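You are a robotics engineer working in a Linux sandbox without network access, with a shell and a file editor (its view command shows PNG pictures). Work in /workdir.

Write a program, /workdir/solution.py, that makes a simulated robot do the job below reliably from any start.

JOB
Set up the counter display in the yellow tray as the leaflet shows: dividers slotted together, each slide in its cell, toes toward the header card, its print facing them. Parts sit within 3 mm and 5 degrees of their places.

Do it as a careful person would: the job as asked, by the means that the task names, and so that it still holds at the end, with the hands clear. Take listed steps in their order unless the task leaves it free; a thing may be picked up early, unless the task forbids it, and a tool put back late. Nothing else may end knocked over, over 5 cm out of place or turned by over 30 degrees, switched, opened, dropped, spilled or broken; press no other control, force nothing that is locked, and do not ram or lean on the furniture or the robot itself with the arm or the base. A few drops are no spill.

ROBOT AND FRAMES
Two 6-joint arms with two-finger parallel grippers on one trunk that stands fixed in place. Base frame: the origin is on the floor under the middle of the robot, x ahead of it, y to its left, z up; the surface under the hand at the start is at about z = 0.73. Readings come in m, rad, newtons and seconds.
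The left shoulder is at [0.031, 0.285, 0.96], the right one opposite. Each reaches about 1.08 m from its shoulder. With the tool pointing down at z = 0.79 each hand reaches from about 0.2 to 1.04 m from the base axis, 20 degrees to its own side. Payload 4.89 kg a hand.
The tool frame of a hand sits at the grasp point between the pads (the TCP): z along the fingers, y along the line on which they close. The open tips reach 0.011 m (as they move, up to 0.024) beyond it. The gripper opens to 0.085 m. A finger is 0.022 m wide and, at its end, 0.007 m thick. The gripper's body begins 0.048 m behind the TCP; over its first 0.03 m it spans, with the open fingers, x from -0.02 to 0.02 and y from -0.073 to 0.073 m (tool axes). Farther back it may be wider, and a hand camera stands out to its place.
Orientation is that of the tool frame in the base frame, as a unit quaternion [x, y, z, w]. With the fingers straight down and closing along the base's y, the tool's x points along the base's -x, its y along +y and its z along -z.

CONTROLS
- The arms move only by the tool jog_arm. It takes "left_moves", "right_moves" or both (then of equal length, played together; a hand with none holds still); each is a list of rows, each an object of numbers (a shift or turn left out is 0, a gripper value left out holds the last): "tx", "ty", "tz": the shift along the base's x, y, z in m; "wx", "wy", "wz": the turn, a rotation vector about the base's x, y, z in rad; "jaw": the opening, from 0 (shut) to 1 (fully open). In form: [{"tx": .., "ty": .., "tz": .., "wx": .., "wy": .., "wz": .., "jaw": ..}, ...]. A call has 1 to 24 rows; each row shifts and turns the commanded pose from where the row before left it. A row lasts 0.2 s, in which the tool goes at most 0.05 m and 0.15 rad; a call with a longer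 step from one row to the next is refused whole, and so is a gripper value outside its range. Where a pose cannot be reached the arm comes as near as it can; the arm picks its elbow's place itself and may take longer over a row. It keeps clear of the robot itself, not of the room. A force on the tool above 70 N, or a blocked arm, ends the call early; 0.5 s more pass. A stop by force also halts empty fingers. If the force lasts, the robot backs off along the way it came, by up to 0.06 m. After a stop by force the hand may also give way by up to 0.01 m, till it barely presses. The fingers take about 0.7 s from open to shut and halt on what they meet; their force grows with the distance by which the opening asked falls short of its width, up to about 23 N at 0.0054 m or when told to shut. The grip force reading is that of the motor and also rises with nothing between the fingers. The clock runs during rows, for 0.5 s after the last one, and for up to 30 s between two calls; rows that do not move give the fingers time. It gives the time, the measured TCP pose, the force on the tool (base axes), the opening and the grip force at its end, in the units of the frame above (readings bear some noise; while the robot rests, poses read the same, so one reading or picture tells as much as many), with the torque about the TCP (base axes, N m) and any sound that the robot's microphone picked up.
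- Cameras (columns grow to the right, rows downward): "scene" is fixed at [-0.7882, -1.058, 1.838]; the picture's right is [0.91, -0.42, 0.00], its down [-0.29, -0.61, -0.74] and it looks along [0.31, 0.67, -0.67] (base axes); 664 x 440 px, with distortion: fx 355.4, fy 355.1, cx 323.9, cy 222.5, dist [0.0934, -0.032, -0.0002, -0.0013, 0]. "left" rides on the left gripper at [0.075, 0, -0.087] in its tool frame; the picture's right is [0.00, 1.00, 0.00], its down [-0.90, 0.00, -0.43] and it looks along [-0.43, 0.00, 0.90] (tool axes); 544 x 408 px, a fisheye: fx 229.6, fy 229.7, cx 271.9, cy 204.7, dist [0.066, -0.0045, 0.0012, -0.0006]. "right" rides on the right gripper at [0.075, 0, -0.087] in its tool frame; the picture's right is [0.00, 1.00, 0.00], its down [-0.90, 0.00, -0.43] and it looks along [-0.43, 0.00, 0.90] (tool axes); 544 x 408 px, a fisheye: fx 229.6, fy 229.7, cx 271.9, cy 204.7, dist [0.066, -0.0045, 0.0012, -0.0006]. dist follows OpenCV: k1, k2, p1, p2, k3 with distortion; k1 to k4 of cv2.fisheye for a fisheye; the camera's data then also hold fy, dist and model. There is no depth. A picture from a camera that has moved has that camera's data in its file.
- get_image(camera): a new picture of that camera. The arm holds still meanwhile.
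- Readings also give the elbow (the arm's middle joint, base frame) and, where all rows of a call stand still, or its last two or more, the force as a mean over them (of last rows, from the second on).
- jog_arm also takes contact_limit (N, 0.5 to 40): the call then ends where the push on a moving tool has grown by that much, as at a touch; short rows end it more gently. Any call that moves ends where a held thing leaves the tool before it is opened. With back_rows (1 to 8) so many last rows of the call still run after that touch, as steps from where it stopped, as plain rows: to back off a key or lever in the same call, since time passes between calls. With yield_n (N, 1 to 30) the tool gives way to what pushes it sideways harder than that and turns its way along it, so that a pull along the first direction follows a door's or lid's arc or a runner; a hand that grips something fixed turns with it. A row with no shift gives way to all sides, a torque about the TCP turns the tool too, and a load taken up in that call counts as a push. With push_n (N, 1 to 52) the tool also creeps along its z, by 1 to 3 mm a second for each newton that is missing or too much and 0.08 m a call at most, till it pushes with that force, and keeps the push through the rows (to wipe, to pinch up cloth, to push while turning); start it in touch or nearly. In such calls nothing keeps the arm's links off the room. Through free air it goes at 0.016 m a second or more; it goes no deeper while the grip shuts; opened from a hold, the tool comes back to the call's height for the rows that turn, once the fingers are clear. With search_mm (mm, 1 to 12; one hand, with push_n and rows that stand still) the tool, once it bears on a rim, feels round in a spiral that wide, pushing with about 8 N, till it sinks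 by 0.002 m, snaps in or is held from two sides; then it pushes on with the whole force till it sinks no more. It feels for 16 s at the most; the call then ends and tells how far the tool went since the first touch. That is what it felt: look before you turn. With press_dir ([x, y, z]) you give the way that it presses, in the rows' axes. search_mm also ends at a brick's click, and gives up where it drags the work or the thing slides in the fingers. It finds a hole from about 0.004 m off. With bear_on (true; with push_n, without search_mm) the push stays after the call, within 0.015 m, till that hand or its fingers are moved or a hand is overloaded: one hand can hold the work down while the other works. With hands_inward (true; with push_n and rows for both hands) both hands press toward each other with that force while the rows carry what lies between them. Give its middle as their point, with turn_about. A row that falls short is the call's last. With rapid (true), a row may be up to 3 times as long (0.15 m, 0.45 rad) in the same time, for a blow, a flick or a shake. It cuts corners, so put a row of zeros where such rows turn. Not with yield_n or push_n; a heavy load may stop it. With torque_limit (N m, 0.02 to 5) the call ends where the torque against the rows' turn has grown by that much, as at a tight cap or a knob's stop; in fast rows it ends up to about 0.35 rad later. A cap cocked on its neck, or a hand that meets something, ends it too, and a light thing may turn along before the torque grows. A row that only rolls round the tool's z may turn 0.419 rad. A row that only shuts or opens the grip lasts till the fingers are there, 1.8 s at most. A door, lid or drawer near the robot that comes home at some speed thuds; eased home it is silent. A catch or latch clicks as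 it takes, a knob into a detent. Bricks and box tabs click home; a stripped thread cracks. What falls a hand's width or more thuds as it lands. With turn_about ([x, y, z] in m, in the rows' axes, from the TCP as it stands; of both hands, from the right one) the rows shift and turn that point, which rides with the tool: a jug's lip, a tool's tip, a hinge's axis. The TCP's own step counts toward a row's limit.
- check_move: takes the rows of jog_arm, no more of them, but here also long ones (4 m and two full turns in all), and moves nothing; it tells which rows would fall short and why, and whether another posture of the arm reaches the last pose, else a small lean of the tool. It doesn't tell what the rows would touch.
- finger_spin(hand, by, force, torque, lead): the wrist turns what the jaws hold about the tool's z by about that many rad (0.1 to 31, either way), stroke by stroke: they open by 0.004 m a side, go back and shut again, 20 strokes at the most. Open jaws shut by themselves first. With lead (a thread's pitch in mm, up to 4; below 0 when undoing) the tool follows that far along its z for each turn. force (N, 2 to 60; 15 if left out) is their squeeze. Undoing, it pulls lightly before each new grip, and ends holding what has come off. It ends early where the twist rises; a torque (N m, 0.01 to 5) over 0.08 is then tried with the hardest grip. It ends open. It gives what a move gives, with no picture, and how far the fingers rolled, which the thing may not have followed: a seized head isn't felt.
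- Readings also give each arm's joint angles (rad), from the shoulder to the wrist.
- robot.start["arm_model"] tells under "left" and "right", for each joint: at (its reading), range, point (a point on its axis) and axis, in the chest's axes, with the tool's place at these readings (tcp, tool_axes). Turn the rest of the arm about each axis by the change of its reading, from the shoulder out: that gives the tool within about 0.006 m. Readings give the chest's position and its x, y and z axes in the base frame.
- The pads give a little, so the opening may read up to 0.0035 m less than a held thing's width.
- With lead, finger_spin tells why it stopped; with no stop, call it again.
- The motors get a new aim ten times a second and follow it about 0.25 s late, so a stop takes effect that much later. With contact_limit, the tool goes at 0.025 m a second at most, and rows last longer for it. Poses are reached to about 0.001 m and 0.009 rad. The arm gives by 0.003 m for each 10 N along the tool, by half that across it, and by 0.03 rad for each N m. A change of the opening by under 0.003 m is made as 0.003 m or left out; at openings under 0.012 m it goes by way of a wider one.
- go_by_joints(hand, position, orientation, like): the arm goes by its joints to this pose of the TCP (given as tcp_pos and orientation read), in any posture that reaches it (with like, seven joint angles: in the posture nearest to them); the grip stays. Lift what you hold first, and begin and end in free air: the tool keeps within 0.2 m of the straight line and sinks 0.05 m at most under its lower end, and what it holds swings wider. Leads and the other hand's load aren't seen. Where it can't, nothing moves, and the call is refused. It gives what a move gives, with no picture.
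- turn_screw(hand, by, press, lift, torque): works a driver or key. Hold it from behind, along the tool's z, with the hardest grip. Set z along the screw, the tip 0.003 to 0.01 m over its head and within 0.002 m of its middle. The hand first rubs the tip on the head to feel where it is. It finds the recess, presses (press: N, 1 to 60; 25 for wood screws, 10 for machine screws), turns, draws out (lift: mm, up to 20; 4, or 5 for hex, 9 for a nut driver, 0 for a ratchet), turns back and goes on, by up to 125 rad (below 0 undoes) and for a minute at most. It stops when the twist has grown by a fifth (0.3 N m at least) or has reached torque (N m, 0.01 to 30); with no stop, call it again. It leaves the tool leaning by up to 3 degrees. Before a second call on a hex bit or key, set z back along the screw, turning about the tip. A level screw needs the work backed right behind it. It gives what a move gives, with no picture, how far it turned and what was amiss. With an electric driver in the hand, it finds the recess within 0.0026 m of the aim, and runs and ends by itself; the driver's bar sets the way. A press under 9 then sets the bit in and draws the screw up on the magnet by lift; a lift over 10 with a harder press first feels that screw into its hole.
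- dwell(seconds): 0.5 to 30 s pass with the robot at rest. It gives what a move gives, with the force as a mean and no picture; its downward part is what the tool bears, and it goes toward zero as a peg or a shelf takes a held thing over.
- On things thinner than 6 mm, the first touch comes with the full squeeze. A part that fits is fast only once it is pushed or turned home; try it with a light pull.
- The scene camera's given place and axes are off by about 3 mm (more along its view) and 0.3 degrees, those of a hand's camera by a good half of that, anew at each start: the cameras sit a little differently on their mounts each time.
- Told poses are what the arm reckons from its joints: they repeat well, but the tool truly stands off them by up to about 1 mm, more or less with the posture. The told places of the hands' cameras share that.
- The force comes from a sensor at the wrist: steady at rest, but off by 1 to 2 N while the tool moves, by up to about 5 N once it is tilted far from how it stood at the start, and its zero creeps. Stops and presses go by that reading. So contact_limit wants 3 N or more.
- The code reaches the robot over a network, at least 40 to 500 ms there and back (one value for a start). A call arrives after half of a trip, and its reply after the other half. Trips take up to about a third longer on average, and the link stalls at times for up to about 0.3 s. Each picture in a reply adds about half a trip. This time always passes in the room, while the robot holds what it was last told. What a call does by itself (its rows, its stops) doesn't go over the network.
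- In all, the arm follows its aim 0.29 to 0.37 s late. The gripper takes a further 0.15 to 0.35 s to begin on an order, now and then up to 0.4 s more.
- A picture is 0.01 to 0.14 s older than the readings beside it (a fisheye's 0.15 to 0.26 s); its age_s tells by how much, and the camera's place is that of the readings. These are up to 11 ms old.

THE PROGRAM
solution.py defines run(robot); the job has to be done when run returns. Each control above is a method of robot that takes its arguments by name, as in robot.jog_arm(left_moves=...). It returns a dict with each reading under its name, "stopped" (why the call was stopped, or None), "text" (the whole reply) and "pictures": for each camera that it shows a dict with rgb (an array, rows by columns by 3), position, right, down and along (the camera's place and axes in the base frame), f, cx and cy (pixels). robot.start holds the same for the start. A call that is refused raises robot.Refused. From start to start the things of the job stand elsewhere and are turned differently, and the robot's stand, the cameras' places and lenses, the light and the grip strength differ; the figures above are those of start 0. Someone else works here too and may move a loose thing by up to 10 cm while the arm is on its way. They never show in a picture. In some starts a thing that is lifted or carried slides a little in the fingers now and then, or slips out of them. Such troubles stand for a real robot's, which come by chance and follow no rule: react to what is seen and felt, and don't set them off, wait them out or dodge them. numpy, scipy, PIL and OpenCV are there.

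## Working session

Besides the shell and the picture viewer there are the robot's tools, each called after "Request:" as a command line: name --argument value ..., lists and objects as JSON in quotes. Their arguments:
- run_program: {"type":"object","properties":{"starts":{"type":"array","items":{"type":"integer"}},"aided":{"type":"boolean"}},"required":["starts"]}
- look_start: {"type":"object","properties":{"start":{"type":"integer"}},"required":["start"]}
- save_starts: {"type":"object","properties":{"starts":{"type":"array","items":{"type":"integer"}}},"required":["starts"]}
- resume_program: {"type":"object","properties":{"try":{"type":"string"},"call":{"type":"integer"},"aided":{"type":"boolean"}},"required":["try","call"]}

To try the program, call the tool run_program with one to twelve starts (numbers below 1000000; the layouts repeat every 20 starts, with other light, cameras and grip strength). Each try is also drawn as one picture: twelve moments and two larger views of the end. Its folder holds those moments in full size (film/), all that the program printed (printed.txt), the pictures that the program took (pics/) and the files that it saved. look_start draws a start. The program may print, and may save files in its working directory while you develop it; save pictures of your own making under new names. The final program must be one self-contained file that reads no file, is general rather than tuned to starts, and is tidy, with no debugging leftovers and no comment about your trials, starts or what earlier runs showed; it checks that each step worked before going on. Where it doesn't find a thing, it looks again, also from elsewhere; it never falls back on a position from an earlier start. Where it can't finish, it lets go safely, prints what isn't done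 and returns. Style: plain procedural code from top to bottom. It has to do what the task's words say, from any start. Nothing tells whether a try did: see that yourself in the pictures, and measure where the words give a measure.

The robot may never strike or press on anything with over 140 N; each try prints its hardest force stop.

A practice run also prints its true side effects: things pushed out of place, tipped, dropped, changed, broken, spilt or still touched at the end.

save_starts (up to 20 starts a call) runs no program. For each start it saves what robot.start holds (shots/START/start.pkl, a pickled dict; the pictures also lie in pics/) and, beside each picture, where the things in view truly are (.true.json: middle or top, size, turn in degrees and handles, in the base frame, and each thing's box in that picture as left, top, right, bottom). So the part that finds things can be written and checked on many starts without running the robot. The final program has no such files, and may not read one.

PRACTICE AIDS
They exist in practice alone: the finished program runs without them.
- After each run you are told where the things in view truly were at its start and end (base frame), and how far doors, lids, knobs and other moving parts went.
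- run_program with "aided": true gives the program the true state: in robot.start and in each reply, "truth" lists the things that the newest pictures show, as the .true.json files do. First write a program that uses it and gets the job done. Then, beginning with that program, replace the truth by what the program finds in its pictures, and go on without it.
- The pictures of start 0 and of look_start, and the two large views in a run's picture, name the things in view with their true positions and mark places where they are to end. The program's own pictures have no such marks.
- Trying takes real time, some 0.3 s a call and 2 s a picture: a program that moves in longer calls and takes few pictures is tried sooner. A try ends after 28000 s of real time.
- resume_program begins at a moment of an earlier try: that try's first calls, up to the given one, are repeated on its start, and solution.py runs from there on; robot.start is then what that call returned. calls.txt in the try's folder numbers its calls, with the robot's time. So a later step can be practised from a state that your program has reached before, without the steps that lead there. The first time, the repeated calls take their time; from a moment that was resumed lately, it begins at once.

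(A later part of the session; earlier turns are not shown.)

```bash
cd /workdir && cat > dev/lg.sh <<'E'
#!/bin/bash
# lg.sh run from to : compact log
awk -v a=$2 -v b=$3 '$1>=a && $1<=b' /workdir/runs/$1*/log.txt | grep -v "search_card\|<park\|find_tray<\|travel<find_\|MOVE FAILED" | sed 's/stopped in row/row/; s/(left hand): //; s/the force on the tool changed.*/force/; s/; the commanded.*//; s/<[a-z_]*:/:/; s/ r-\?0.0\b//g; s/ p-\?0.0\b//g' | cut -c1-${4:-190}
E
chmod +x dev/lg.sh; dev/lg.sh 017 31 122 | grep -v "see_tray\|LOOK [a-z]* $"
```

```text
 31   85 jog: l [863.4 279.8 838.3] h-15.2 F[-0.3, -1.3, -0.2] w2.9 g24.5 
 32   88 DROP in insert_card row 3 of 11 at [785.0 93.9 838.1] h-15.2
 33   89 PRINT Trying again: the left hand did not get to its place (dropped on purpose).
 34   94 jog: l [449.6 449.9 1000.3] h-0.1 F[-0.3, -0.3, -0.1] w14.8 g0.1 
 35   99 jog: l [675.3 50.4 1043.7] h-0.1 F[-0.3, 0.1, -0.5] w85.2 g0.1 
 37  104 jog: l [449.7 450.2 1000.5] h0.5 F[-0.1, -0.3, -0.1] w85.2 g0.1 
 38  109 jog: l [757.1 -7.3 904.8] h74.8 F[-0.2, -0.6, 0.5] w85.2 g0.1 
 40  112 jog: l [781.5 81.4 936.8] h74.5 F[-0.2, -0.3, 0.3] w85.2 g0.1 
 42  115 jog: l [806.5 172.1 923.2] h75.1 F[-0.6, 0.1, 0.4] w85.2 g0.1 
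 43  115 find_fallen_card: CARD [818.4 167.4 733.6] y-13.8 p-0.3 r85.2
 44  123 jog: l [704.6 200.5 919.5] h-13.7 F[0.0, 0.1, 0.5] w45.2 g0.1 
 46  131 jog: l [704.5 200.3 790.2] h-14.3 F[-0.1, -0.6, 0.3] w45.2 g0.0 
 47  136 jog: l [704.0 196.9 755.3] h-13.7 F[-0.7, 0.1, 0.5] w45.2 g0.0 STOP row 21 force
 48  138 jog: l [704.5 196.9 756.5] h-13.7 F[-0.5, 0.6, 3.1] w0.0 g18.9 
 49  140 jog: l [704.5 196.9 756.5] h-13.7 F[-0.5, 0.5, 3.0] w0.0 g19.6 
 50  142 jog: l [704.6 197.0 755.4] h-13.7 F[-0.5, -0.7, -0.7] w44.9 g0.2 
 50  142 PRINT Trying again: the left fingers did not get hold.
 51  146 jog: l [449.3 449.0 999.7] h-0.2 F[0.0, 0.3, 0.0] w44.9 g0.1 
 52  151 jog: l [674.9 51.0 1043.4] h0.5 F[-0.9, 0.1, 0.6] w84.8 g0.2 
 54  156 jog: l [450.9 449.4 999.2] h-0.3 F[-0.1, -0.4, 0.4] w84.8 g0.1 
 55  161 jog: l [796.9 81.7 905.6] h76.2 F[-1.0, 0.3, 0.1] w84.8 g0.0 
 57  164 jog: l [819.8 172.0 937.2] h76.0 F[0.2, -0.4, -0.3] w84.8 g0.1 
 59  167 jog: l [841.7 262.1 922.6] h76.0 F[-0.4, -0.2, -0.1] w84.8 g0.1 
 60  167 find_fallen_card: CARD [815.8 153.0 732.1] y-10.9 p-0.1 r88.5
 61  174 jog: l [700.1 177.3 920.2] h-10.8 F[-0.4, 0.7, 0.7] w44.9 g0.0 
 63  182 jog: l [699.9 177.0 787.2] h-10.8 F[0.4, 0.4, 0.4] w44.9 g0.1 
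 64  187 jog: l [700.1 174.8 752.3] h-10.8 F[-0.5, -0.3, 1.1] w44.9 g0.5 STOP row 21 force
 65  189 jog: l [700.6 174.6 753.7] h-10.6 F[-0.5, 0.8, 2.8] w34.1 g28.7 
 66  192 jog: l [699.8 174.6 819.2] h-10.7 F[-0.1, 0.3, 0.3] w34.1 g28.6 
 67  194 jog: l [623.3 8.4 818.9] h-10.7 F[0.1, 0.7, 0.0] w34.1 g28.7 
 68  196 jog: l [620.5 -9.4 836.0] h-2.4 F[-0.5, -0.2, -0.4] w34.1 g29.2 
 69  201 jog: r [762.3 -178.8 927.6] h97.9 F[-0.1, 0.6, 0.1] w85.2 g0.0 
 70  201 see_card: LOOK right three-s[0.738, -0.015, 0.814] y-3 t92
 70  201 see_card: tray [738.7 -15.9 730.0] y-2.1 sh0.84
 70  201 see_card: WAYUP kept True 0.337 0.004
 70  201 pass_to_right: GRIP [-117.4 21.4 17.0] y179.8 r-90.0 intray [-1.0 17.0 85.1] y-0.1 p-0.2 r90.1
 71  207 jog: r [450.0 -450.3 999.0] h-0.2 F[0.3, 0.9, -0.1] w85.2 g0.0 
 73  215 SOUND heard: thud
 73  215 jog: l [733.1 224.6 1031.2] h-135.2 F[0.2, -0.1, 1.1] w0.0 g23.8 STOP row 8 the held thing left the tool
 73  215 PRINT Trying again: the left hand did not get to its place (row 8 the held thing left the tool
 75  222 jog: l [449.3 450.5 998.5] h-0.0 F[0.3, -0.2, 0.7] w0.0 g23.6 
 76  227 jog: l [674.8 49.6 1043.2] h0.1 F[-0.4, 0.8, 0.1] w85.2 g0.1 
 78  232 jog: l [450.7 450.3 1000.5] h-0.0 F[0.3, -0.2, -0.1] w85.2 g0.2 
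 80  239 jog: l [730.9 60.4 905.5] h134.8 F[0.0, 0.1, 0.8] w85.2 g0.2 
 82  242 jog: l [666.4 124.9 936.9] h134.8 F[-0.2, -0.2, 0.0] w85.2 g0.0 
 84  245 jog: l [600.6 191.4 922.5] h134.7 F[-0.6, 0.3, -0.4] w85.2 g0.1 
 85  245 find_fallen_card: CARD [634.4 153.2 773.2] y-125.4 p0.4 r-85.6
 87  258 jog: l [651.0 181.0 918.9] h-125.5 F[-1.2, 0.1, 0.2] w45.2 g0.1 
 88  263 jog: l [649.5 182.0 828.9] h-125.4 F[-0.5, 0.4, 0.3] w45.2 g0.1 
 89  268 jog: l [651.0 180.4 790.5] h-125.5 F[0.0, 0.0, 0.5] w45.2 g0.1 
 90  270 jog: l [651.0 180.4 790.6] h-125.5 F[0.0, -0.1, 0.5] w34.1 g28.3 
 91  272 jog: l [651.2 180.7 840.6] h-125.5 F[-0.4, 0.3, -0.4] w34.1 g28.5 
 92  275 jog: l [755.9 12.4 841.0] h-125.5 F[-0.6, 0.4, -0.1] w34.1 g27.8 
 93  281 jog: l [705.9 -14.1 836.4] h-2.3 F[0.4, 0.4, 0.4] w34.1 g28.9 
 94  286 jog: r [760.8 -180.3 927.5] h97.6 F[-0.3, 0.9, -0.1] w85.2 g0.0 
 95  286 see_card: LOOK right three-s[0.739, -0.015, 0.818] y-2 t94
 95  286 see_card: tray [739.0 -15.8 730.0] y-2.1 sh0.84
 95  286 see_card: WAYUP kept True 0.289 0.019
 95  286 pass_to_right: GRIP [-32.6 -18.2 16.7] y179.9 r90.0 intray [0.1 -17.4 88.2] y0.0 p0.1 r-90.2
 96  292 jog: r [449.7 -450.5 999.6] h-0.1 F[0.3, 0.4, 0.0] w85.2 g0.1 
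 97  297 jog: l [627.7 118.3 1027.1] h45.1 F[0.7, 0.0, 0.9] w34.1 g28.9 
 99  304 jog: r [509.5 8.2 1009.6] h45.5 F[2.0, 3.3, 1.5] w30.4 g0.0 
100  308 jog: r [551.4 51.9 1009.4] h44.8 F[2.0, 3.2, 1.2] w30.4 g0.1 
101  311 jog: r [551.3 52.0 1009.9] h44.9 F[2.1, 3.4, 1.8] w3.6 g24.3 
102  313 jog: l [627.5 117.6 1027.3] h45.2 F[0.3, 0.4, 0.4] w60.8 g0.1 
103  315 jog: l [644.4 101.4 1092.7] h45.2 F[0.2, 0.1, 0.5] w60.8 g0.0 
104  319 jog: r [551.2 52.0 1009.5] h45.1 F[2.1, 3.7, 1.4] w2.9 g24.4 
105  321 jog: l [646.1 145.9 1081.4] h45.1 F[-0.3, 0.5, 0.2] w29.6 g0.0 
106  325 jog: l [644.9 145.7 1030.4] h45.1 F[0.3, 0.3, 0.5] w29.6 g0.0 
107  327 jog: l [644.9 145.7 1030.5] h45.0 F[0.2, 0.1, 0.3] w2.9 g23.8 
108  329 jog: r [551.1 51.8 1009.5] h45.1 F[1.7, 3.9, 1.6] w30.0 g0.0 
109  331 jog: r [502.2 2.0 1009.5] h45.1 F[2.2, 3.4, 1.1] w30.0 g0.0 
110  336 jog: r [449.9 -450.2 999.8] h-0.2 F[-0.2, 0.3, 0.4] w30.0 g0.0 
111  339 jog: l [737.8 -15.0 1029.9] h45.1 F[0.6, 0.9, 0.8] w2.9 g24.4 
112  344 jog: l [736.1 -15.1 830.3] h-92.4 F[-0.5, 0.8, 0.7] w2.9 g24.2 
113  344 insert_card: LOOK left three-s[0.736, -0.016, 0.809] y-92 t0
114  350 jog: r [569.6 -7.4 927.9] h-2.4 F[0.6, 0.9, 0.1] w85.2 g0.1 
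115  350 see_card: tray [739.5 -15.9 730.0] y-2.2 sh0.71
115  350 see_card: WAYUP kept True 0.449 0.030
115  350 insert_card: GRIP [-0.4 0.1 37.9] y180.0 p-0.1 r180.0 intray [-3.5 -0.9 62.4] y-90.1 p0.2 r-0.5
116  352 jog: l [737.5 -13.9 824.1] h-92.4 F[0.0, 0.1, 0.6] w2.9 g24.4 
117  354 jog: l [737.6 -15.4 822.8] h-92.5 F[-0.2, -0.4, 0.3] w2.9 g24.7 
118  357 jog: l [737.4 -15.5 805.2] h-92.5 F[0.6, 0.1, 1.4] w2.9 g24.3 
119  360 jog: l [737.6 -15.7 796.4] h-92.4 F[-0.2, 0.1, 0.3] w2.9 g24.1 
120  363 jog: l [737.7 -15.5 783.2] h-92.4 F[-0.3, 0.2, 0.6] w2.9 g24.6 
121  365 jog: l [737.7 -15.5 783.2] h-92.4 F[-0.4, 0.3, 0.6] w14.0 g0.0 
122  367 jog: l [737.4 -15.5 833.2] h-92.4 F[-0.2, 0.9, -0.2] w14.0 g0.1 
```

View /workdir/runs/017_start108/film.png

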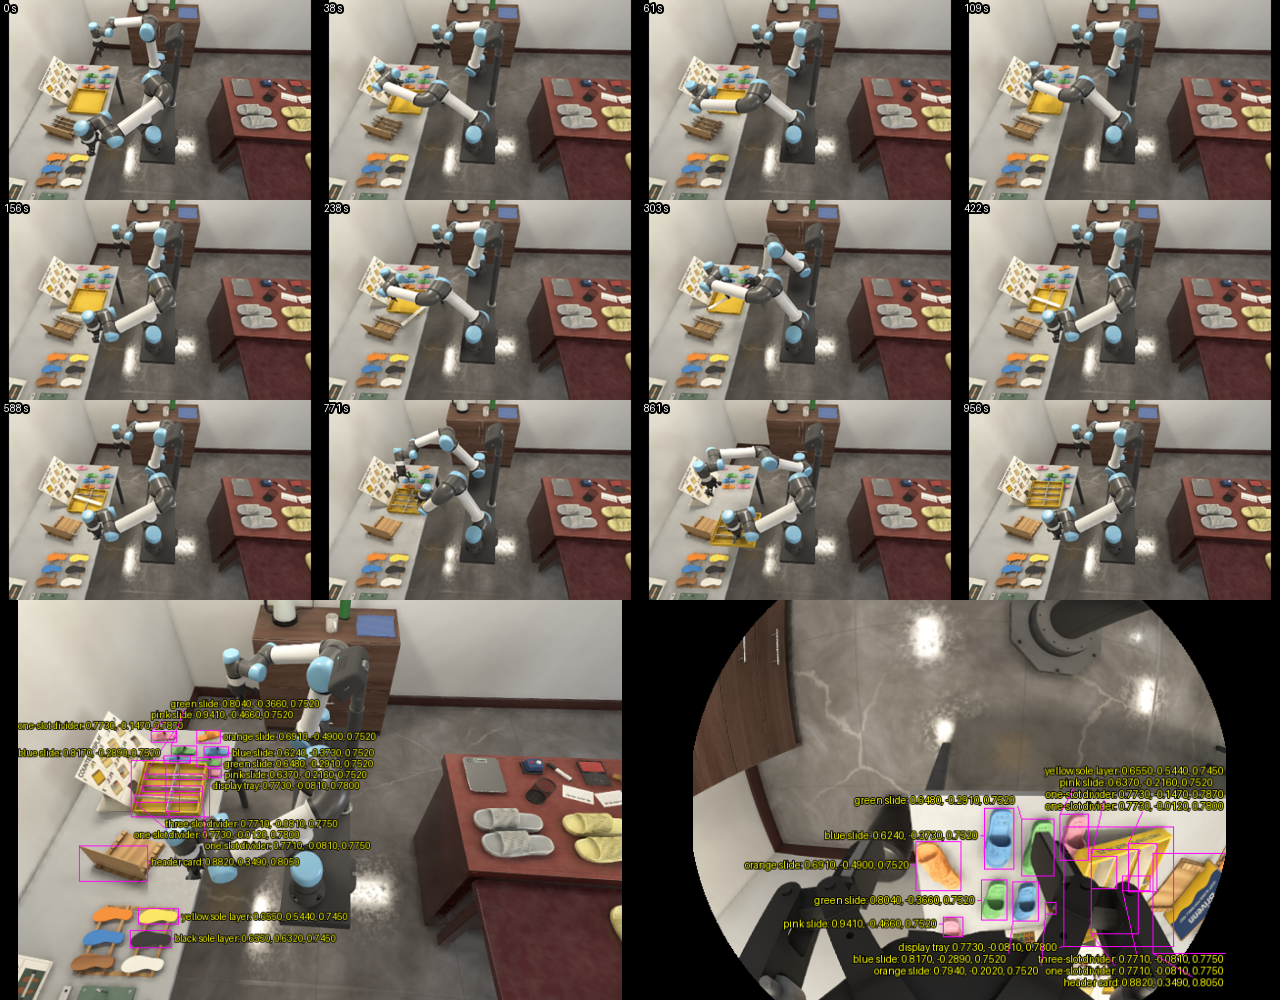

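```bash
cd /workdir && ls && wc -l src/*.py && cat mk.sh && cat src/a_head.py src/b_vision.py
```

```text
bak
dev
mk.sh
pics
runs
shots
solution.py
src
start0
tab.py
  116 src/a_head.py
  198 src/b_vision.py
  198 src/c_cards.py
  112 src/d_slides.py
  146 src/e_arms.py
   77 src/f_tray.py
  373 src/g_cards.py
  227 src/h_slides.py
   83 src/i_run.py
 1530 total
#!/bin/bash
# mk.sh final | mk.sh [extra dev file]
cd /workdir
if [ "$1" = final ]; then cat src/*.py > solution.py; else cat src/*.py dev/hooks.py $1 > solution.py; fi
python3 -c "import ast;ast.parse(open('solution.py').read())"; python3 -m pyflakes solution.py 2>/dev/null | head
"""Set up the counter display: four dividers, eight slides and the header card, in the leaflet's order."""
from itertools import product
from types import SimpleNamespace

import cv2
import numpy as np
from scipy.ndimage import label
from scipy.optimize import least_squares
from scipy.spatial.transform import Rotation

# Lengths are in m and angles in degrees. A pose is a 4 x 4 matrix in the base frame.
TABLE = 0.73
X, Y, Z = np.eye(3)
CAMERA = np.array([0.075, 0.0, -0.087])     # a hand's camera in its tool frame
JAW_SPAN = 0.085
SIDE = {"left": 1, "right": -1}
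OTHER = {"left": "right", "right": "left"}
TRIES = 8
SPARE = 0.010                               # stretch that an arm keeps in hand

# Tray frame: on the table under the tray's middle, x toward the header slot.
TRAY_X, TRAY_Y = 0.1535, 0.1395
WALL, LINER = 0.003, 0.004
FLOOR, RIM, BACK_RIM = 0.004, 0.040, 0.052
CROSS_X, SLOT_X = -0.002, 0.1485
CELL_X, CELL_Y = 0.146, 0.067               # pitch of the cells

# Card frames: in the middle of the lower edge, x along the card. The header's print faces -y.
CARD, SLOT = 0.003, 0.004
DIVIDER_HIGH, HEADER_HIGH = 0.034, 0.135
LENGTH = {"cross": 0.272, "long": 0.296, "header": 0.270}
HIGH = {"cross": DIVIDER_HIGH, "long": DIVIDER_HIGH, "header": HEADER_HIGH}
NOTCHES = {"cross": (-CELL_Y, 0, CELL_Y), "long": (0,), "header": ()}      # x of the slots cut into each card
NOTCH_Z = {"cross": 0.024, "long": 0.009, "header": 0.0}

# Stand frame: on the table under the stand's middle, x along its cards, y toward the header.
STAND_X, STAND_Y, STAND_BASE, STAND_RAIL = 0.105, 0.096, 0.008, 0.022
STAND_END = ((STAND_X, STAND_RAIL), (0.110, STAND_BASE), (0.110, 0.0))     # x and z of its end's corners
STAND_SLOTS, HEADER_SLOT = (-0.076, -0.038, 0.0, 0.038), 0.076

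# Slide frame: under the middle of the sole, x toward the toes.
STRAP, STRAP_LONG = 0.0135, 0.0476          # x of the strap's middle, and its length
SLIDE_OPEN, SLIDE_SHUT = 0.066, 0.028
CARRY = 0.062                               # height of a carried slide above its place
# For each colour: its hues, and the mix of red, green and blue that sets it off from grey and yellow.
HUES = {"blue": (190, 230), "pink": (315, 355), "orange": (15, 38), "green": (95, 150)}
TINT = {"blue": (-1, 0, 1), "pink": (1, -1.5, 0.5), "orange": (1.3, -1.4, 0.1), "green": (-0.8, 1.1, -0.3)}
# The pen strokes (mm; right, down, right, down ...) of the word on a slide's heel.
WORDS = {"left": ((-9.4, -2.7, -9.4, 2.7, -6.0, 2.7), (-0.9, -2.7, -4.1, -2.7, -4.1, 2.7, -0.9, 2.7), (-4.1, 0, -1.1, 0),
                  (4.6, -2.7, 1.4, -2.7, 1.4, 2.7), (1.4, 0, 4.4, 0), (5.8, -2.7, 10.2, -2.7), (8.0, -2.7, 8.0, 2.7)),
         "right": ((-10.1, 1.9, -10.1, -2.4, -8.2, -2.4, -7.6, -1.3, -8.3, -0.2, -10.1, -0.2), (-8.5, -0.2, -7.3, 1.9),
                   (-5.6, -2.4, -5.6, 1.9), (-0.6, -2.2, -2.6, -2.4, -3.8, -1.1, -3.8, 0.8, -2.6, 1.9, -0.6, 1.7, -0.6, 0),
                   (1.3, -2.4, 1.3, 1.9), (1.3, -0.3, 4.4, -0.3), (4.4, -2.4, 4.4, 1.9), (6.1, -2.4, 10.0, -2.4),
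                   (8.1, -2.4, 8.1, 1.9))}
YELLOW, BROWN, WHITE, LIGHT, ANY = (0.5, 0.5, -1), (1, 0, -1), (0, 0, 1), (0.5, 0.5, 0), (0, 0, 0)


class Trouble(Exception):
    """A step that could not be done."""


# ---------------------------------------------------------------- poses

def pose(at=(0, 0, 0), yaw=0.0, pitch=0.0, roll=0.0):
    matrix = np.eye(4)
    matrix[:3, :3] = Rotation.from_euler("ZYX", [yaw, pitch, roll], degrees=True).as_matrix()
    matrix[:3, 3] = at
    return matrix


HEADER_PLACE = pose((SLOT_X, 0, FLOOR), -90)        # in the tray's frame
PASSING = pose((0.55, 0.05, TABLE + 0.28), 45)      # a card passes between the hands along this frame's x


def step_pose(step):
    """The pose given by a shift and a rotation vector (rad)."""
    matrix = np.eye(4)
    matrix[:3, :3] = Rotation.from_rotvec(step[3:]).as_matrix()
    matrix[:3, 3] = step[:3]
    return matrix


def tool(at, yaw=0.0, lean=0.0):
    """A tool pose: fingers down, closing along y, camera toward -x; lean brings the wrist toward -x."""
    return pose(at, yaw) @ pose(pitch=180 - lean)


def shifted(frame, by):
    return pose(by) @ frame


def inverse(frame):
    return np.linalg.inv(frame)


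def placed(frame, points):
    return np.asarray(points, float) @ frame[:3, :3].T + frame[:3, 3]


def yaw_of(frame):
    return np.degrees(np.arctan2(frame[1, 0], frame[0, 0]))


def tilt_of(frame):
    return np.degrees(np.arccos(np.clip(frame[2, 2], -1, 1)))


def gap(one, other):
    """Distance and angle between two poses."""
    turn = Rotation.from_matrix(one[:3, :3].T @ other[:3, :3]).magnitude()
    return np.linalg.norm(one[:3, 3] - other[:3, 3]), np.degrees(turn)


def wrapped(angle):
    return (angle + 180) % 360 - 180


# ---------------------------------------------------------------- pictures

def make_view(picture, mount):
    """A picture with its camera pose, a white balance and a mask of the pixels that show the room."""
    told = np.eye(4)
    told[:3, :3] = np.column_stack([picture["right"], picture["down"], picture["along"]])
    told[:3, :3] = Rotation.from_matrix(told[:3, :3]).as_matrix()
    told[:3, 3] = picture["position"]
    rgb = np.asarray(picture["rgb"], np.float32)
    smooth = cv2.GaussianBlur(rgb, (0, 0), 1.0)
    high, low = smooth.max(2), smooth.min(2)
    bright = np.percentile(high, 90)
    grey = (high - low < 0.2 * high) & (high > 0.5 * bright) & (high < 250)
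    white = np.median(smooth[grey], axis=0) if grey.sum() > 500 else np.ones(3, np.float32)
    dark = np.uint8((high < 0.3 * bright) & (high - low < 0.1 * bright))
    dark = cv2.morphologyEx(dark, cv2.MORPH_OPEN, np.ones((5, 5), np.uint8))
    return {"rgb": rgb * (white.mean() / white / bright).astype(np.float32), "told": told,
            "pose": told @ step_pose(mount), "clear": 1 - cv2.dilate(dark, np.ones((9, 9), np.uint8)),
            "focal": np.array([picture["f"], picture["fy"]]), "centre": np.array([picture["cx"], picture["cy"]]),
            "lens": np.asarray(picture["dist"], float)}


def project(view, points):
    local = (np.asarray(points, float) - view["pose"][:3, 3]) @ view["pose"][:3, :3]
    radius = np.hypot(local[..., 0], local[..., 1]) + 1e-12
    angle = np.arctan2(radius, local[..., 2])
    bent = angle * np.polyval(np.r_[view["lens"][::-1], 1.0], np.minimum(angle, 1.5) ** 2)
    return view["centre"] + view["focal"] * local[..., :2] * (bent / radius)[..., None]


def sample(image, pixels):
    """The image's values at an array of pixels; 0 outside."""
    grid = np.asarray(pixels, np.float32).reshape(len(pixels), -1, 2)
    values = cv2.remap(image, grid, None, cv2.INTER_NEAREST if image.dtype == np.uint8 else cv2.INTER_LINEAR)
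    return values.reshape(pixels.shape[:-1] + image.shape[2:])


def plan_view(view, frame, half_x, half_y, cell):
    """The picture as it falls on the xy plane of a frame (rows along x), its mask, and the points."""
    x, y = np.meshgrid(np.arange(-half_x, half_x + cell / 2, cell), np.arange(-half_y, half_y + cell / 2, cell),
                       indexing="ij")
    points = placed(frame, np.stack([x, y, np.zeros_like(x)], -1))
    pixels = project(view, points)
    return sample(view["rgb"], pixels), sample(view["clear"], pixels) > 0, points


def hue_and_saturation(rgb):
    hsv = cv2.cvtColor(cv2.GaussianBlur(rgb, (0, 0), 0.8), cv2.COLOR_RGB2HSV)
    return hsv[..., 0], hsv[..., 1]


def blobs(mask, least):
    """The connected parts of a mask that have at least so many cells, largest first."""
    count, labels, stats, _ = cv2.connectedComponentsWithStats(mask.astype(np.uint8))
    order = sorted(range(1, count), key=lambda k: -stats[k, cv2.CC_STAT_AREA])
    return [labels == k for k in order if stats[k, cv2.CC_STAT_AREA] >= least]


# ---------------------------------------------------------------- fitting models to edges
# A model is an array of edge points; each has its place, the edge's direction, the direction
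# toward its brighter side, and the mix of red, green and blue in which that side is brighter
# (with the mix ANY, every change of colour counts).

def edge(start, end, toward, mix, spacing=0.006):
    start, end = np.array(start, float), np.array(end, float)
    length = np.linalg.norm(end - start)
    count = max(1, int(length / spacing))
    return np.array([[start + (end - start) * (k + 0.5) / count, (end - start) / length, toward, mix]
                     for k in range(count)], float)


def find_edges(view, frame, model, reach):
    """Searches across each model edge. Gives the pixel found, the normal there, its contrast, and
    whether the place is in sight at all."""
    points = placed(frame, model[:, 0])
    pixels = project(view, points)
    along = project(view, points + 1e-3 * model[:, 1] @ frame[:3, :3].T) - pixels
    along /= np.linalg.norm(along, axis=1, keepdims=True) + 1e-12
    across = along[:, ::-1] * [1, -1]
    toward = project(view, points + 1e-3 * model[:, 2] @ frame[:3, :3].T) - pixels
    across *= np.sign(np.sum(across * toward, axis=1, keepdims=True))
    offsets = np.arange(-reach - 1.5, reach + 1.51, 0.25)
    grid = (pixels[:, None, None] + offsets[:, None, None] * across[:, None, None]
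            + np.arange(-2, 3)[:, None] * along[:, None, None])
    profile = sample(view["rgb"], grid).mean(axis=2)
    change, middle = profile[:, 6:] - profile[:, :-6], offsets[3:-3]
    rise = np.where(model[:, 3].any(axis=1, keepdims=True), np.einsum("nsc,nc->ns", change, model[:, 3]),
                    np.linalg.norm(change, axis=2) / 2)
    peak = np.zeros(rise.shape, bool)
    peak[:, 3:-3] = (rise[:, 3:-3] >= rise[:, 2:-4]) & (rise[:, 3:-3] > rise[:, 4:-2])
    best = np.clip(np.argmax(np.where(peak, rise, 0) / (1 + (middle / reach) ** 2), axis=1), 3, len(middle) - 4)
    rows = np.arange(len(model))
    before, top, after = rise[rows, best - 3], rise[rows, best], rise[rows, best + 3]
    offset = middle[best] + np.clip(0.375 * (after - before) / np.maximum(2 * top - before - after, 1e-6), -0.4, 0.4)
    found = pixels + offset[:, None] * across
    in_sight = sample(view["clear"], pixels[:, None] + np.array([-2.0, 2.0])[:, None] * across[:, None]).all(axis=1)
    return found, across, np.where(peak[rows, best] & in_sight, top, 0), in_sight


def agreement(view, frame, model):
    """The share of a model's visible edge points that lie on an edge in the picture."""
    model = model(view, frame) if callable(model) else model
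    found, across, contrast, in_sight = find_edges(view, frame, model, 2)
    miss = np.sum((project(view, placed(frame, model[:, 0])) - found) * across, axis=1)
    return np.sum((np.abs(miss) < 1.2) & (contrast > 0.025)) / max(in_sight.sum(), 25)


def fit(arrange, spread, reaches):
    """Finds the parameters (zero at first, with this spread) for which the models lie on the pictures' edges.
    arrange(parameters) lists (view, frame, model); a model may be a function of view and frame."""
    spread = np.asarray(spread, float)
    scaled = np.zeros(len(spread))
    for reach in reaches:
        scene = arrange(scaled * spread)
        models = [model(view, frame) if callable(model) else model for view, frame, model in scene]
        finds = [find_edges(view, frame, model, reach) for (view, frame, _), model in zip(scene, models)]
        weight = np.clip((np.concatenate([found[2] for found in finds]) - 0.015) / 0.06, 0, 1)

        def cost(values):
            miss = np.concatenate([np.sum((project(view, placed(frame, model[:, 0])) - found[0]) * found[1], axis=1)
                                   for (view, frame, _), model, found in zip(arrange(values * spread), models, finds)])
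            return np.r_[weight * np.sign(miss) * np.sqrt(np.log1p((miss / max(0.4, reach / 5)) ** 2)), values]

        scaled = least_squares(cost, scaled, max_nfev=25, xtol=1e-5, ftol=1e-5).x
    return scaled * spread


def fit_pose(views, frame, model, spread, reaches=(6, 4, 2, 2)):
    """Fits one model; gives its pose and agreement. The spread holds shifts and turns in its frame; 0 fixes one."""
    spread = np.r_[spread[:3], np.radians(spread[3:])]
    free = np.eye(6)[spread > 0]
    values = fit(lambda v: [(view, frame @ step_pose(v @ free), model) for view in views], spread[spread > 0], reaches)
    frame = frame @ step_pose(values @ free)
    return frame, np.mean([agreement(view, frame, model) for view in views])


def best_of(fits):
    return max(fits, key=lambda found: found[1], default=(None, 0))


def flat(shift, turn):
    """The spread of a thing that lies on a level surface."""
    return np.array([shift, shift, 0, 0, 0, turn])


# ---------------------------------------------------------------- the tray

def tray_model(view, frame):
    """The tray's outline as a camera sees it, and the inner edges of its rim."""
    x, y, _ = placed(inverse(frame), view["pose"][:3, 3])
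    inner_y, inner_front, inner_back = TRAY_Y - WALL - LINER, WALL + LINER - TRAY_X, TRAY_X - WALL - 2 * LINER
    edges = [edge((TRAY_X - WALL, -0.134, BACK_RIM), (TRAY_X - WALL, 0.134, BACK_RIM), X, LIGHT)]
    for side in (1, -1):
        z = 0.0007 if side * y > TRAY_Y else RIM
        edges.append(edge((-0.148, side * TRAY_Y, z), (0.135, side * TRAY_Y, z), -side * Y, YELLOW))
        z = 0.0007 if side * x > TRAY_X else BACK_RIM if side > 0 else RIM
        edges.append(edge((side * TRAY_X, -0.134, z), (side * TRAY_X, 0.134, z), -side * X, YELLOW))
        for a, b in ((-0.142, -0.012), (0.008, 0.138)):
            edges.append(edge((a, side * inner_y, RIM), (b, side * inner_y, RIM), side * Y, LIGHT))
        for a, b in ((0.01 * side, 0.058 * side), (0.076 * side, 0.128 * side)):
            edges.append(edge((inner_front, a, RIM), (inner_front, b, RIM), -X, LIGHT))
            edges.append(edge((inner_back, a, RIM), (inner_back, b, RIM), X, LIGHT))
    return np.concatenate(edges)


def fit_tray(view, guess, reaches=(6, 4, 2, 2)):
    """The tray's pose near a guess, and the lesser agreement of its lengthwise and its crosswise edges."""
    tray, _ = fit_pose([view], guess, tray_model, flat(0.01, 3), reaches)
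    model = tray_model(view, tray)
    lengthwise = np.abs(model[:, 1, 0]) > 0.5
    return tray, min(agreement(view, tray, model[lengthwise]), agreement(view, tray, model[~lengthwise]))


def search_tray(view):
    """The tray's pose from a picture that shows all or most of it, or None."""
    cell = 0.003
    rgb, clear, points = plan_view(view, pose((0.7, 0.0, TABLE + RIM)), 0.45, 0.6, cell)
    hue, saturation = hue_and_saturation(rgb)
    yellow = ((hue > 39) & (hue < 68) & (saturation > 0.3) & clear).astype(np.uint8)
    yellow = cv2.morphologyEx(yellow, cv2.MORPH_CLOSE, np.ones((7, 7), np.uint8))
    for blob in blobs(yellow, 0.02 / cell ** 2)[:1]:
        middle, _, angle = cv2.minAreaRect(points[blob][:, :2].astype(np.float32))
        fits = [fit_tray(view, pose((*middle, TABLE), angle + turn), (14, 8, 4, 2)) for turn in (0, 90, 180, 270)]
        tray, share = best_of(fits)
        if share > 0.55:
            return tray
    return None


def fit_mount(views, tray):
    """How a camera really sits on its hand, from pictures of the tray taken with the hand turned about."""
    def arrange(values):
        frame = tray @ pose((values[0], values[1], 0), values[2])
        return [(dict(view, pose=view["told"] @ step_pose(values[3:])), frame, tray_model) for view in views]

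    values = fit(arrange, [0.01, 0.01, 3] + [0.002] * 3 + [0.003] * 3, (12, 8, 4, 2, 2))
    return values[3:], arrange(values)[0][1], min(agreement(*part) for part in arrange(values))
```

```bash
cd /workdir && cat src/c_cards.py src/d_slides.py
```

```text
# ---------------------------------------------------------------- the cards and their stand

def top_model(half, y=0.0, z=DIVIDER_HIGH):
    """The white upper edge of a divider."""
    return np.concatenate([edge((-half, y + side * CARD / 2, z), (half, y + side * CARD / 2, z), -side * Y, WHITE)
                           for side in (1, -1)])


def card_model(kind):
    """The outline that a card and its slots show to a camera."""
    half, high = LENGTH[kind] / 2, HIGH[kind]

    def outline(view, frame):
        camera = placed(inverse(frame), view["pose"][:3, 3])
        near = np.sign(camera[1]) * CARD / 2
        edges = []
        for z, out in ((0, -1), (high, 1)):
            y = -near if (camera[2] - z) * out > 0 else near
            edges.append(edge((0.004 - half, y, z), (half - 0.004, y, z), -out * Z, ANY))
        for end in (half, -half):
            y = -near if (camera[0] - end) * end > 0 else near
            edges.append(edge((end, y, 0.003), (end, y, high - 0.003), -X * np.sign(end), ANY, 0.003))
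        low, top = NOTCH_Z[kind] - 0.0055, NOTCH_Z[kind] + 0.0055
        for slot in NOTCHES[kind]:
            for side in (1, -1):
                x = slot + side * SLOT / 2
                y = -near if (camera[0] - x) * side < 0 else near
                edges.append(edge((x, y, low), (x, y, top), -side * X, YELLOW, 0.002))
        return np.concatenate(edges)

    return outline


def stand_model(slots):
    """The stand with dividers in these slots."""
    tops = [top_model(0.1, y, STAND_BASE + DIVIDER_HIGH) for y in slots]

    def outline(view, frame):
        x, y, z = placed(inverse(frame), view["pose"][:3, 3])
        low = 0 if y < -STAND_Y else STAND_BASE
        edges = [edge((-0.08, -STAND_Y, low), (0.08, -STAND_Y, low), Y, BROWN, 0.004)]
        for side in (1, -1):
            out, high = max(STAND_END, key=lambda corner: (corner[0] - side * x) / (z - corner[1]))
            edges += [edge((side * out, slot + 0.01, high), (side * out, slot + 0.028, high), -side * X, BROWN, 0.003)
                      for slot in STAND_SLOTS]
        return np.concatenate(edges + tops)

    return outline


def print_colour(rgb):
    """Where a picture has the dark blue of the header card's print."""
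    hue, saturation = hue_and_saturation(rgb)
    return (hue > 205) & (hue < 245) & (saturation > 0.3) & (rgb[..., 1] < 0.5)


def shows_print(view, header):
    """Whether the print of the header card is seen at this place."""
    rgb, clear, _ = plan_view(view, header @ pose((0, 0, 0.09), roll=90), 0.12, 0.025, 0.002)
    in_front = placed(inverse(header), view["pose"][:3, 3])[1] < 0
    return in_front and np.sum(print_colour(rgb) & clear) > 0.3 * max(clear.sum(), 600)


def in_stand(slot):
    return pose((0, slot, STAND_BASE))


def search_stand(view, slots):
    """The pose of the stand, with the header card and with dividers in these slots, or None."""
    cell, size = 0.004, 81
    below = view["pose"][:2, 3] + 0.2 * view["pose"][:2, 2]
    rgb, clear, points = plan_view(view, pose((*below, TABLE + STAND_BASE + DIVIDER_HIGH)), 0.4, 0.4, cell)
    hue, saturation = hue_and_saturation(plan_view(view, pose((*below, TABLE + STAND_RAIL)), 0.4, 0.4, cell)[0])
    brown = np.float32((hue > 15) & (hue < 42) & (saturation > 0.25) & (saturation < 0.7) & clear)
    ridge = cv2.morphologyEx(rgb[..., 2], cv2.MORPH_TOPHAT, np.ones((5, 5), np.uint8))
    ridge = cv2.GaussianBlur(np.clip(ridge / 0.2, 0, 1) * cv2.dilate(brown, np.ones((7, 7), np.uint8)), (0, 0), 0.8)
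    x, y = (np.indices((size, size)) - size // 2) * cell
    guesses = []
    for yaw in range(0, 180, 4):
        along, across, _ = np.moveaxis(placed(pose(yaw=-yaw), np.dstack([x, y, 0 * x])), -1, 0)
        inside = (np.abs(along) < STAND_X) & (np.abs(across) < 0.085)
        around = (np.abs(along) < 0.13) & (np.abs(across) < 0.11) & ~inside
        filled = cv2.filter2D(brown, -1, np.float32(inside / inside.sum() - 0.5 * around / around.sum()))
        for turn in (1, -1):
            lines = (np.abs(along) < 0.09) & (np.abs(turn * across[..., None] - slots) < cell * 0.7).any(axis=-1)
            score = filled + cv2.filter2D(ridge, -1, np.float32(lines / max(lines.sum(), 1)))
            best = np.unravel_index(np.argmax(score), score.shape)
            guesses.append((score[best], yaw + 90 - 90 * turn, *points[best][:2]))
    starts = [pose((x, y, TABLE), yaw) @ pose(slip * Y) for _, yaw, x, y in sorted(guesses)
              for slip in (0, 0.015, -0.038, 0.038)]
    starts = [start for start in starts if shows_print(view, start @ in_stand(HEADER_SLOT))][-40:]
    frame, share = best_of(fit_pose([view], start, stand_model(slots), flat(0.015, 4), (10, 6, 3, 2))
                           for start in starts)
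    return frame if share > 0.65 else None


def notch_depth(view, card):
    """How much darker a divider's upper edge is where the three-slot one has its outer slots."""
    spots = np.array([[(side * CELL_Y + x, 0, DIVIDER_HIGH) for x in (-0.018, -0.001, 0.001, 0.018)]
                      for side in (1, -1)])
    white = sample(view["rgb"], project(view, placed(card, spots)))[..., 2]
    return np.mean(white[:, [0, 3]]) - np.mean(white[:, [1, 2]])


def seated(view, kind, place):
    """Whether a card is seen standing at this place, at its full depth."""
    if kind == "header":
        card, share = fit_pose([view], place, card_model(kind), [0.002, 0, 0.005, 1, 2, 0])
        return share > 0.55 and gap(card, place)[0] < 0.0025 and abs(card[2, 0]) < 0.02
    far = -np.sign(placed(inverse(place), view["pose"][:3, 3])[1]) * CARD / 2
    lifts = np.arange(-20, 21) * 0.0005
    for side in (1, -1):
        spots = [[(side * x, far, DIVIDER_HIGH + lift) for x in np.linspace(0.02, 0.11, 30)] for lift in lifts]
        rgb = sample(view["rgb"], project(view, placed(place, spots)))
        yellow = np.median(rgb @ YELLOW / (rgb @ LIGHT + 0.01), axis=1)
        rise = yellow[8:] - yellow[:-8]
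        if rise.max() < 0.15 or not -0.002 < lifts[4 + np.argmax(rise)] < 0.004:
            return False
    return True


def upside_evidence(view, kind, card):
    """How clearly a picture shows the card's slots, or its print, where this pose has them."""
    toward = placed(inverse(card), view["pose"][:3, 3]) - HIGH[kind] / 2 * Z
    square_on = toward[1] / np.linalg.norm(toward)
    if kind == "header":
        rgb = plan_view(view, card @ pose(HIGH[kind] / 2 * Z, roll=90), 0.12, 0.06, 0.002)[0]
        return square_on * (0.15 - print_colour(rgb).mean())
    x, z = np.meshgrid(np.arange(-10, 11) * 0.001, NOTCH_Z[kind] + np.arange(-4, 5) * 0.001)
    depths = []
    for notch in NOTCHES[kind]:
        spots = np.dstack([notch + x, 0 * x + np.sign(square_on) * CARD / 2, z])
        row = sample(view["rgb"], project(view, placed(card, spots))).mean(axis=0)
        depths.append(np.linalg.norm(row[7:-7] - (row[1:8] + row[13:-1]) / 2, axis=1).max())
    return abs(square_on) * np.mean(depths)


def right_way_up(views, kind, card):
    """The card's pose, turned over about its length if the pictures say so. In doubt its upper edge is the top."""
    return max((card, card @ pose(HIGH[kind] * Z, roll=180)),
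               key=lambda way: 0.02 * way[2, 2] + np.mean([upside_evidence(view, kind, way) for view in views]))


def card_masks(view, kind):
    """How near each pixel is to an edge, and whether it has a colour of this card's faces."""
    smooth = np.uint8(np.clip(200 * cv2.GaussianBlur(view["rgb"], (0, 0), 0.8), 0, 255))
    distance = cv2.distanceTransform(255 - cv2.Canny(smooth, 18, 36), cv2.DIST_L2, 3)
    hue, saturation = hue_and_saturation(view["rgb"])
    brown = (hue > 22) & (hue < 42) & (saturation > 0.2) & (saturation < 0.62)
    face = brown | print_colour(view["rgb"]) if kind == "header" else saturation < 0.2
    return np.float32(np.dstack([np.exp(-distance ** 2 / 4), face]) * view["clear"][..., None])


def search_card(views, kind, near, others):
    """The pose of a fallen card that lies, however rolled, roughly along the x of a frame on the table; or None.
    Straight lines that all pictures show are tried as one of its long edges. The other cards are passed over."""
    masks = [card_masks(view, kind) for view in views]

    def shown(points):
        return np.mean([sample(mask, project(view, points)) for view, mask in zip(views, masks)], axis=0)

    def edge_points(x):
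        y, z = np.meshgrid(np.arange(-0.22, 0.22, 0.001), np.arange(0, 0.16, 0.001))
        points = placed(near, np.dstack([0 * y + x, y, z]))
        score = cv2.GaussianBlur(shown(points)[..., 0], (0, 0), 0.8)
        peak = score == cv2.dilate(score, np.ones((7, 5), np.uint8))
        return points[peak][np.argsort(-score[peak])[:90]]

    ends = [np.concatenate([edge_points(side * x) for x in (0.05, 0.09)]) for side in (-1, 1)]
    starts, stops = np.repeat(ends[0], len(ends[1]), axis=0), np.tile(ends[1], (len(ends[0]), 1))
    ways = (stops - starts) / np.linalg.norm(stops - starts, axis=1, keepdims=True)
    middles = starts + ways * np.sum((near[:3, 3] - starts) * ways, axis=1, keepdims=True)
    middles, ways = middles[ways @ near[:3, 0] > 0.8], ways[ways @ near[:3, 0] > 0.8]
    lines = middles[:, None] + np.linspace(-0.11, 0.11, 15)[:, None] * ways[:, None]
    score = shown(lines)[..., 0].mean(axis=1)
    guesses = []
    for _ in range(60):
        best = np.argmax(score)
        score[np.abs(lines - lines[best]).max(axis=(1, 2)) < 0.005] = 0
        yaw, pitch = np.degrees([np.arctan2(ways[best, 1], ways[best, 0]), -np.arcsin(ways[best, 2])])
        frames = [pose(middles[best], yaw, pitch, roll) for roll in np.arange(0, 360, 0.1 / HIGH[kind])]
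        spots = [(x, 0, part * HIGH[kind]) for part in (0, 1, 0.3, 0.7) for x in np.linspace(-0.24, 0.24, 81)]
        seen = shown(np.array([placed(frame, spots) for frame in frames])).reshape(len(frames), 4, 81, 2)
        along = seen[:, :2, :, 0].sum(axis=1) + (seen[:, 2:, :, 1] - seen[:, 2:, :, 0] / 2).sum(axis=1)
        total = cv2.blur(along, (int(LENGTH[kind] / 0.006) | 1, 1), borderType=cv2.BORDER_CONSTANT)
        roll, x = np.unravel_index(np.argmax(total), total.shape)
        guesses.append((total[roll, x], frames[roll] @ pose(spots[x])))

    def is_other(card):
        rims = placed(card, [(x, 0, z) for x in (-0.1, 0.1) for z in (0, HIGH[kind])])
        return any(np.abs(placed(inverse(other), rims)[:, 1]).max() < 0.008 for other in others)

    guesses = [card for _, card in sorted(guesses, key=lambda guess: -guess[0]) if not is_other(card)]
    fits = [fit_pose(views, card, card_model(kind), [0.01, 0.003, 0.003, 6, 1, 1], (8, 4, 3, 2)) for card in guesses[:6]]
    card, share = best_of(found for found in fits if not is_other(found[0]))
    return right_way_up(views, kind, card) if share > 0.55 else None


# ---------------------------------------------------------------- the slides

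def slide_parts():
    """The corners of three convex bodies that make up a slide: heel, forefoot and strap."""
    along = np.array([-67, -66, -63.5, -59, -53, -45, -25, -10, 5, 20, 35, 46, 54, 60, 64, 66.2, 67]) / 1000
    half = np.array([0, 7.4, 13.2, 16.8, 19.1, 19.8, 19.6, 20.3, 23.9, 25.5, 25.8, 24.2, 21.2, 17.2, 12.5, 5.3, 0])
    sole = np.array([(x * shrink, side * y * shrink, z) for x, y in zip(along, half / 1000) for side in (1, -1)
                     for z, shrink in ((0.0005, 0.94), (0.006, 1.0), (0.015, 1.01))])
    strap = [(x, wide * np.cos(a), 0.014 + (top - 0.014) * np.sin(a) ** 0.62)
             for x, wide, top in ((-0.0106, 0.022, 0.043), (0.0135, 0.0245, 0.036), (0.037, 0.026, 0.0265))
             for a in np.linspace(0, 3.14, 13)]
    return [sole[sole[:, 0] < -0.005], sole[sole[:, 0] > -0.015], np.array(strap)]


def slide_model(colour, squash=1.0):
    """The outline that a slide of this colour shows to a camera; a grip on the strap squashes it lengthwise."""
    parts = [(part - STRAP * X) * (squash, 1, 1) + STRAP * X for part in slide_parts()]

    def outline(view, frame):
        pixels = [project(view, placed(frame, part)).astype(np.float32) for part in parts]
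        orders = [cv2.convexHull(corners, returnPoints=False)[:, 0] for corners in pixels]
        edges = []
        for k, (part, order) in enumerate(zip(parts, orders)):
            for a, b in zip(part[order], part[np.roll(order, 1)]):
                if np.linalg.norm(a - b) > 1e-4:
                    inward = part.mean(axis=0) - (a + b) / 2
                    edges += [(k, point) for point in edge(a, b, inward / np.linalg.norm(inward), TINT[colour], 0.004)]
        spots = project(view, placed(frame, [point[0] for _, point in edges]))
        return np.array([point for (k, point), spot in zip(edges, spots.tolist())
                         if all(cv2.pointPolygonTest(pixels[j][orders[j]], spot, True) < -0.2
                                for j in range(len(parts)) if j != k)])

    return outline


def fit_slide(view, guess, colour, reaches=(8, 5, 3, 2)):
    return fit_pose([view], guess, slide_model(colour), flat(0.01, 8), reaches)


def fit_either_way(view, guess, colour):
    """As fit_slide, where it is not known which end is the heel."""
    return best_of(fit_slide(view, guess @ pose(yaw=turn), colour) for turn in (0, 180))


def colour_mask(rgb, colour):
    hue, saturation = hue_and_saturation(rgb)
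    return np.uint8((hue > HUES[colour][0]) & (hue < HUES[colour][1]) & (saturation > 0.22))


def search_slides(view, colour):
    """The poses of the slides of this colour that stand on the table or on the tray's floor."""
    cell = 0.003
    rgb, clear, points = plan_view(view, pose((0.7, -0.1, TABLE + 0.02)), 0.45, 0.7, cell)
    mask = cv2.morphologyEx(colour_mask(rgb, colour) * clear, cv2.MORPH_OPEN, np.ones((3, 3), np.uint8))
    groups = []
    for blob in blobs(mask, 0.003 / cell ** 2):
        spots = points[blob][:, :2]
        if len(spots) < 0.011 / cell ** 2:
            groups.append(spots)
        elif len(spots) < 0.022 / cell ** 2:
            offsets = (spots - spots.mean(axis=0)) @ np.linalg.eigh(np.cov(spots.T))[1]
            groups += [spots[side * offset > 0] for offset in offsets.T for side in (1, -1)]
    fits = []
    for spots in groups:
        axis = np.linalg.eigh(np.cov(spots.T))[1][:, 1]
        guess = pose((*spots.mean(axis=0), TABLE), np.degrees(np.arctan2(axis[1], axis[0])))
        fits.append(fit_either_way(view, guess, colour))
    return [slide for slide, share in sorted(fits, key=lambda found: -found[1]) if share > 0.6]


def search_stray(views, colour, near, others):
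    """The pose, however tilted, of the highest slide that these pictures show near a point, or None.
    The space that has its colour in all pictures, less that of the other slides, tells where to start."""
    across, up = np.arange(-0.16, 0.16, 0.004), np.arange(0, 0.12, 0.004)
    grid = np.stack(np.meshgrid(across, across, up, indexing="ij"), -1) + (near[0], near[1], TABLE)
    solid = np.all([sample(colour_mask(view["rgb"], colour), project(view, grid)) for view in views], axis=0)
    for other in others:
        x, y, z = np.moveaxis(placed(inverse(other), grid), -1, 0)
        solid &= (np.abs(x) > 0.07) | (np.abs(y) > 0.03) | (z > np.where(x < -0.02, 0.03, 0.045))
    labels, count = label(solid)
    bodies = [grid[labels == k + 1] for k in range(count) if np.sum(labels == k + 1) > 300]
    found = []
    for body in sorted(bodies, key=lambda body: np.linalg.norm((body.mean(axis=0) - near)[:2]))[:2]:
        axis = np.linalg.eigh(np.cov(body.T))[1][:, 2]
        yaw, pitch = np.degrees([np.arctan2(axis[1], axis[0]), -np.arcsin(axis[2])])
        starts = [pose(body.mean(axis=0), yaw, pitch, roll) @ pose(yaw=turn) @ pose((-0.003, 0, -0.016))
                  for roll in range(0, 360, 45) for turn in (0, 180)]
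        fits = [fit_pose(views, start, slide_model(colour), [0.01] * 3 + [25, 10, 10], (12, 7, 4)) for start in starts]
        slide, share = fit_pose(views, best_of(fits)[0], slide_model(colour), [0.005] * 3 + [10, 5, 5])
        if share > 0.5:
            found.append(slide)
    return max(found, key=lambda slide: placed(slide, 0.016 * Z)[2], default=None)


def word_scores(view, slide):
    """How well each foot's word matches the print on a slide's heel."""
    cell = 0.00025
    grey = plan_view(view, slide @ pose((-0.053, 0, 0.015), 180), 0.0065, 0.0135, cell)[0].mean(axis=2)

    def relief(image):
        return cv2.GaussianBlur(image, (0, 0), 1.5) - cv2.GaussianBlur(image, (0, 0), 6)

    scores = {}
    for foot, strokes in WORDS.items():
        ink = np.zeros(grey.shape, np.uint8)
        lines = [np.int32(16 * (np.reshape(stroke, (-1, 2)) / 1000 + (0.0135, 0.0065)) / cell) for stroke in strokes]
        cv2.polylines(ink, lines, False, 255, 4, cv2.LINE_AA, 4)
        word = relief(-cv2.GaussianBlur(np.float32(ink), (0, 0), 1.5))[10:-10, 12:-12]
        scores[foot] = cv2.matchTemplate(relief(grey), word, cv2.TM_CCOEFF_NORMED).max()
    return scores
```

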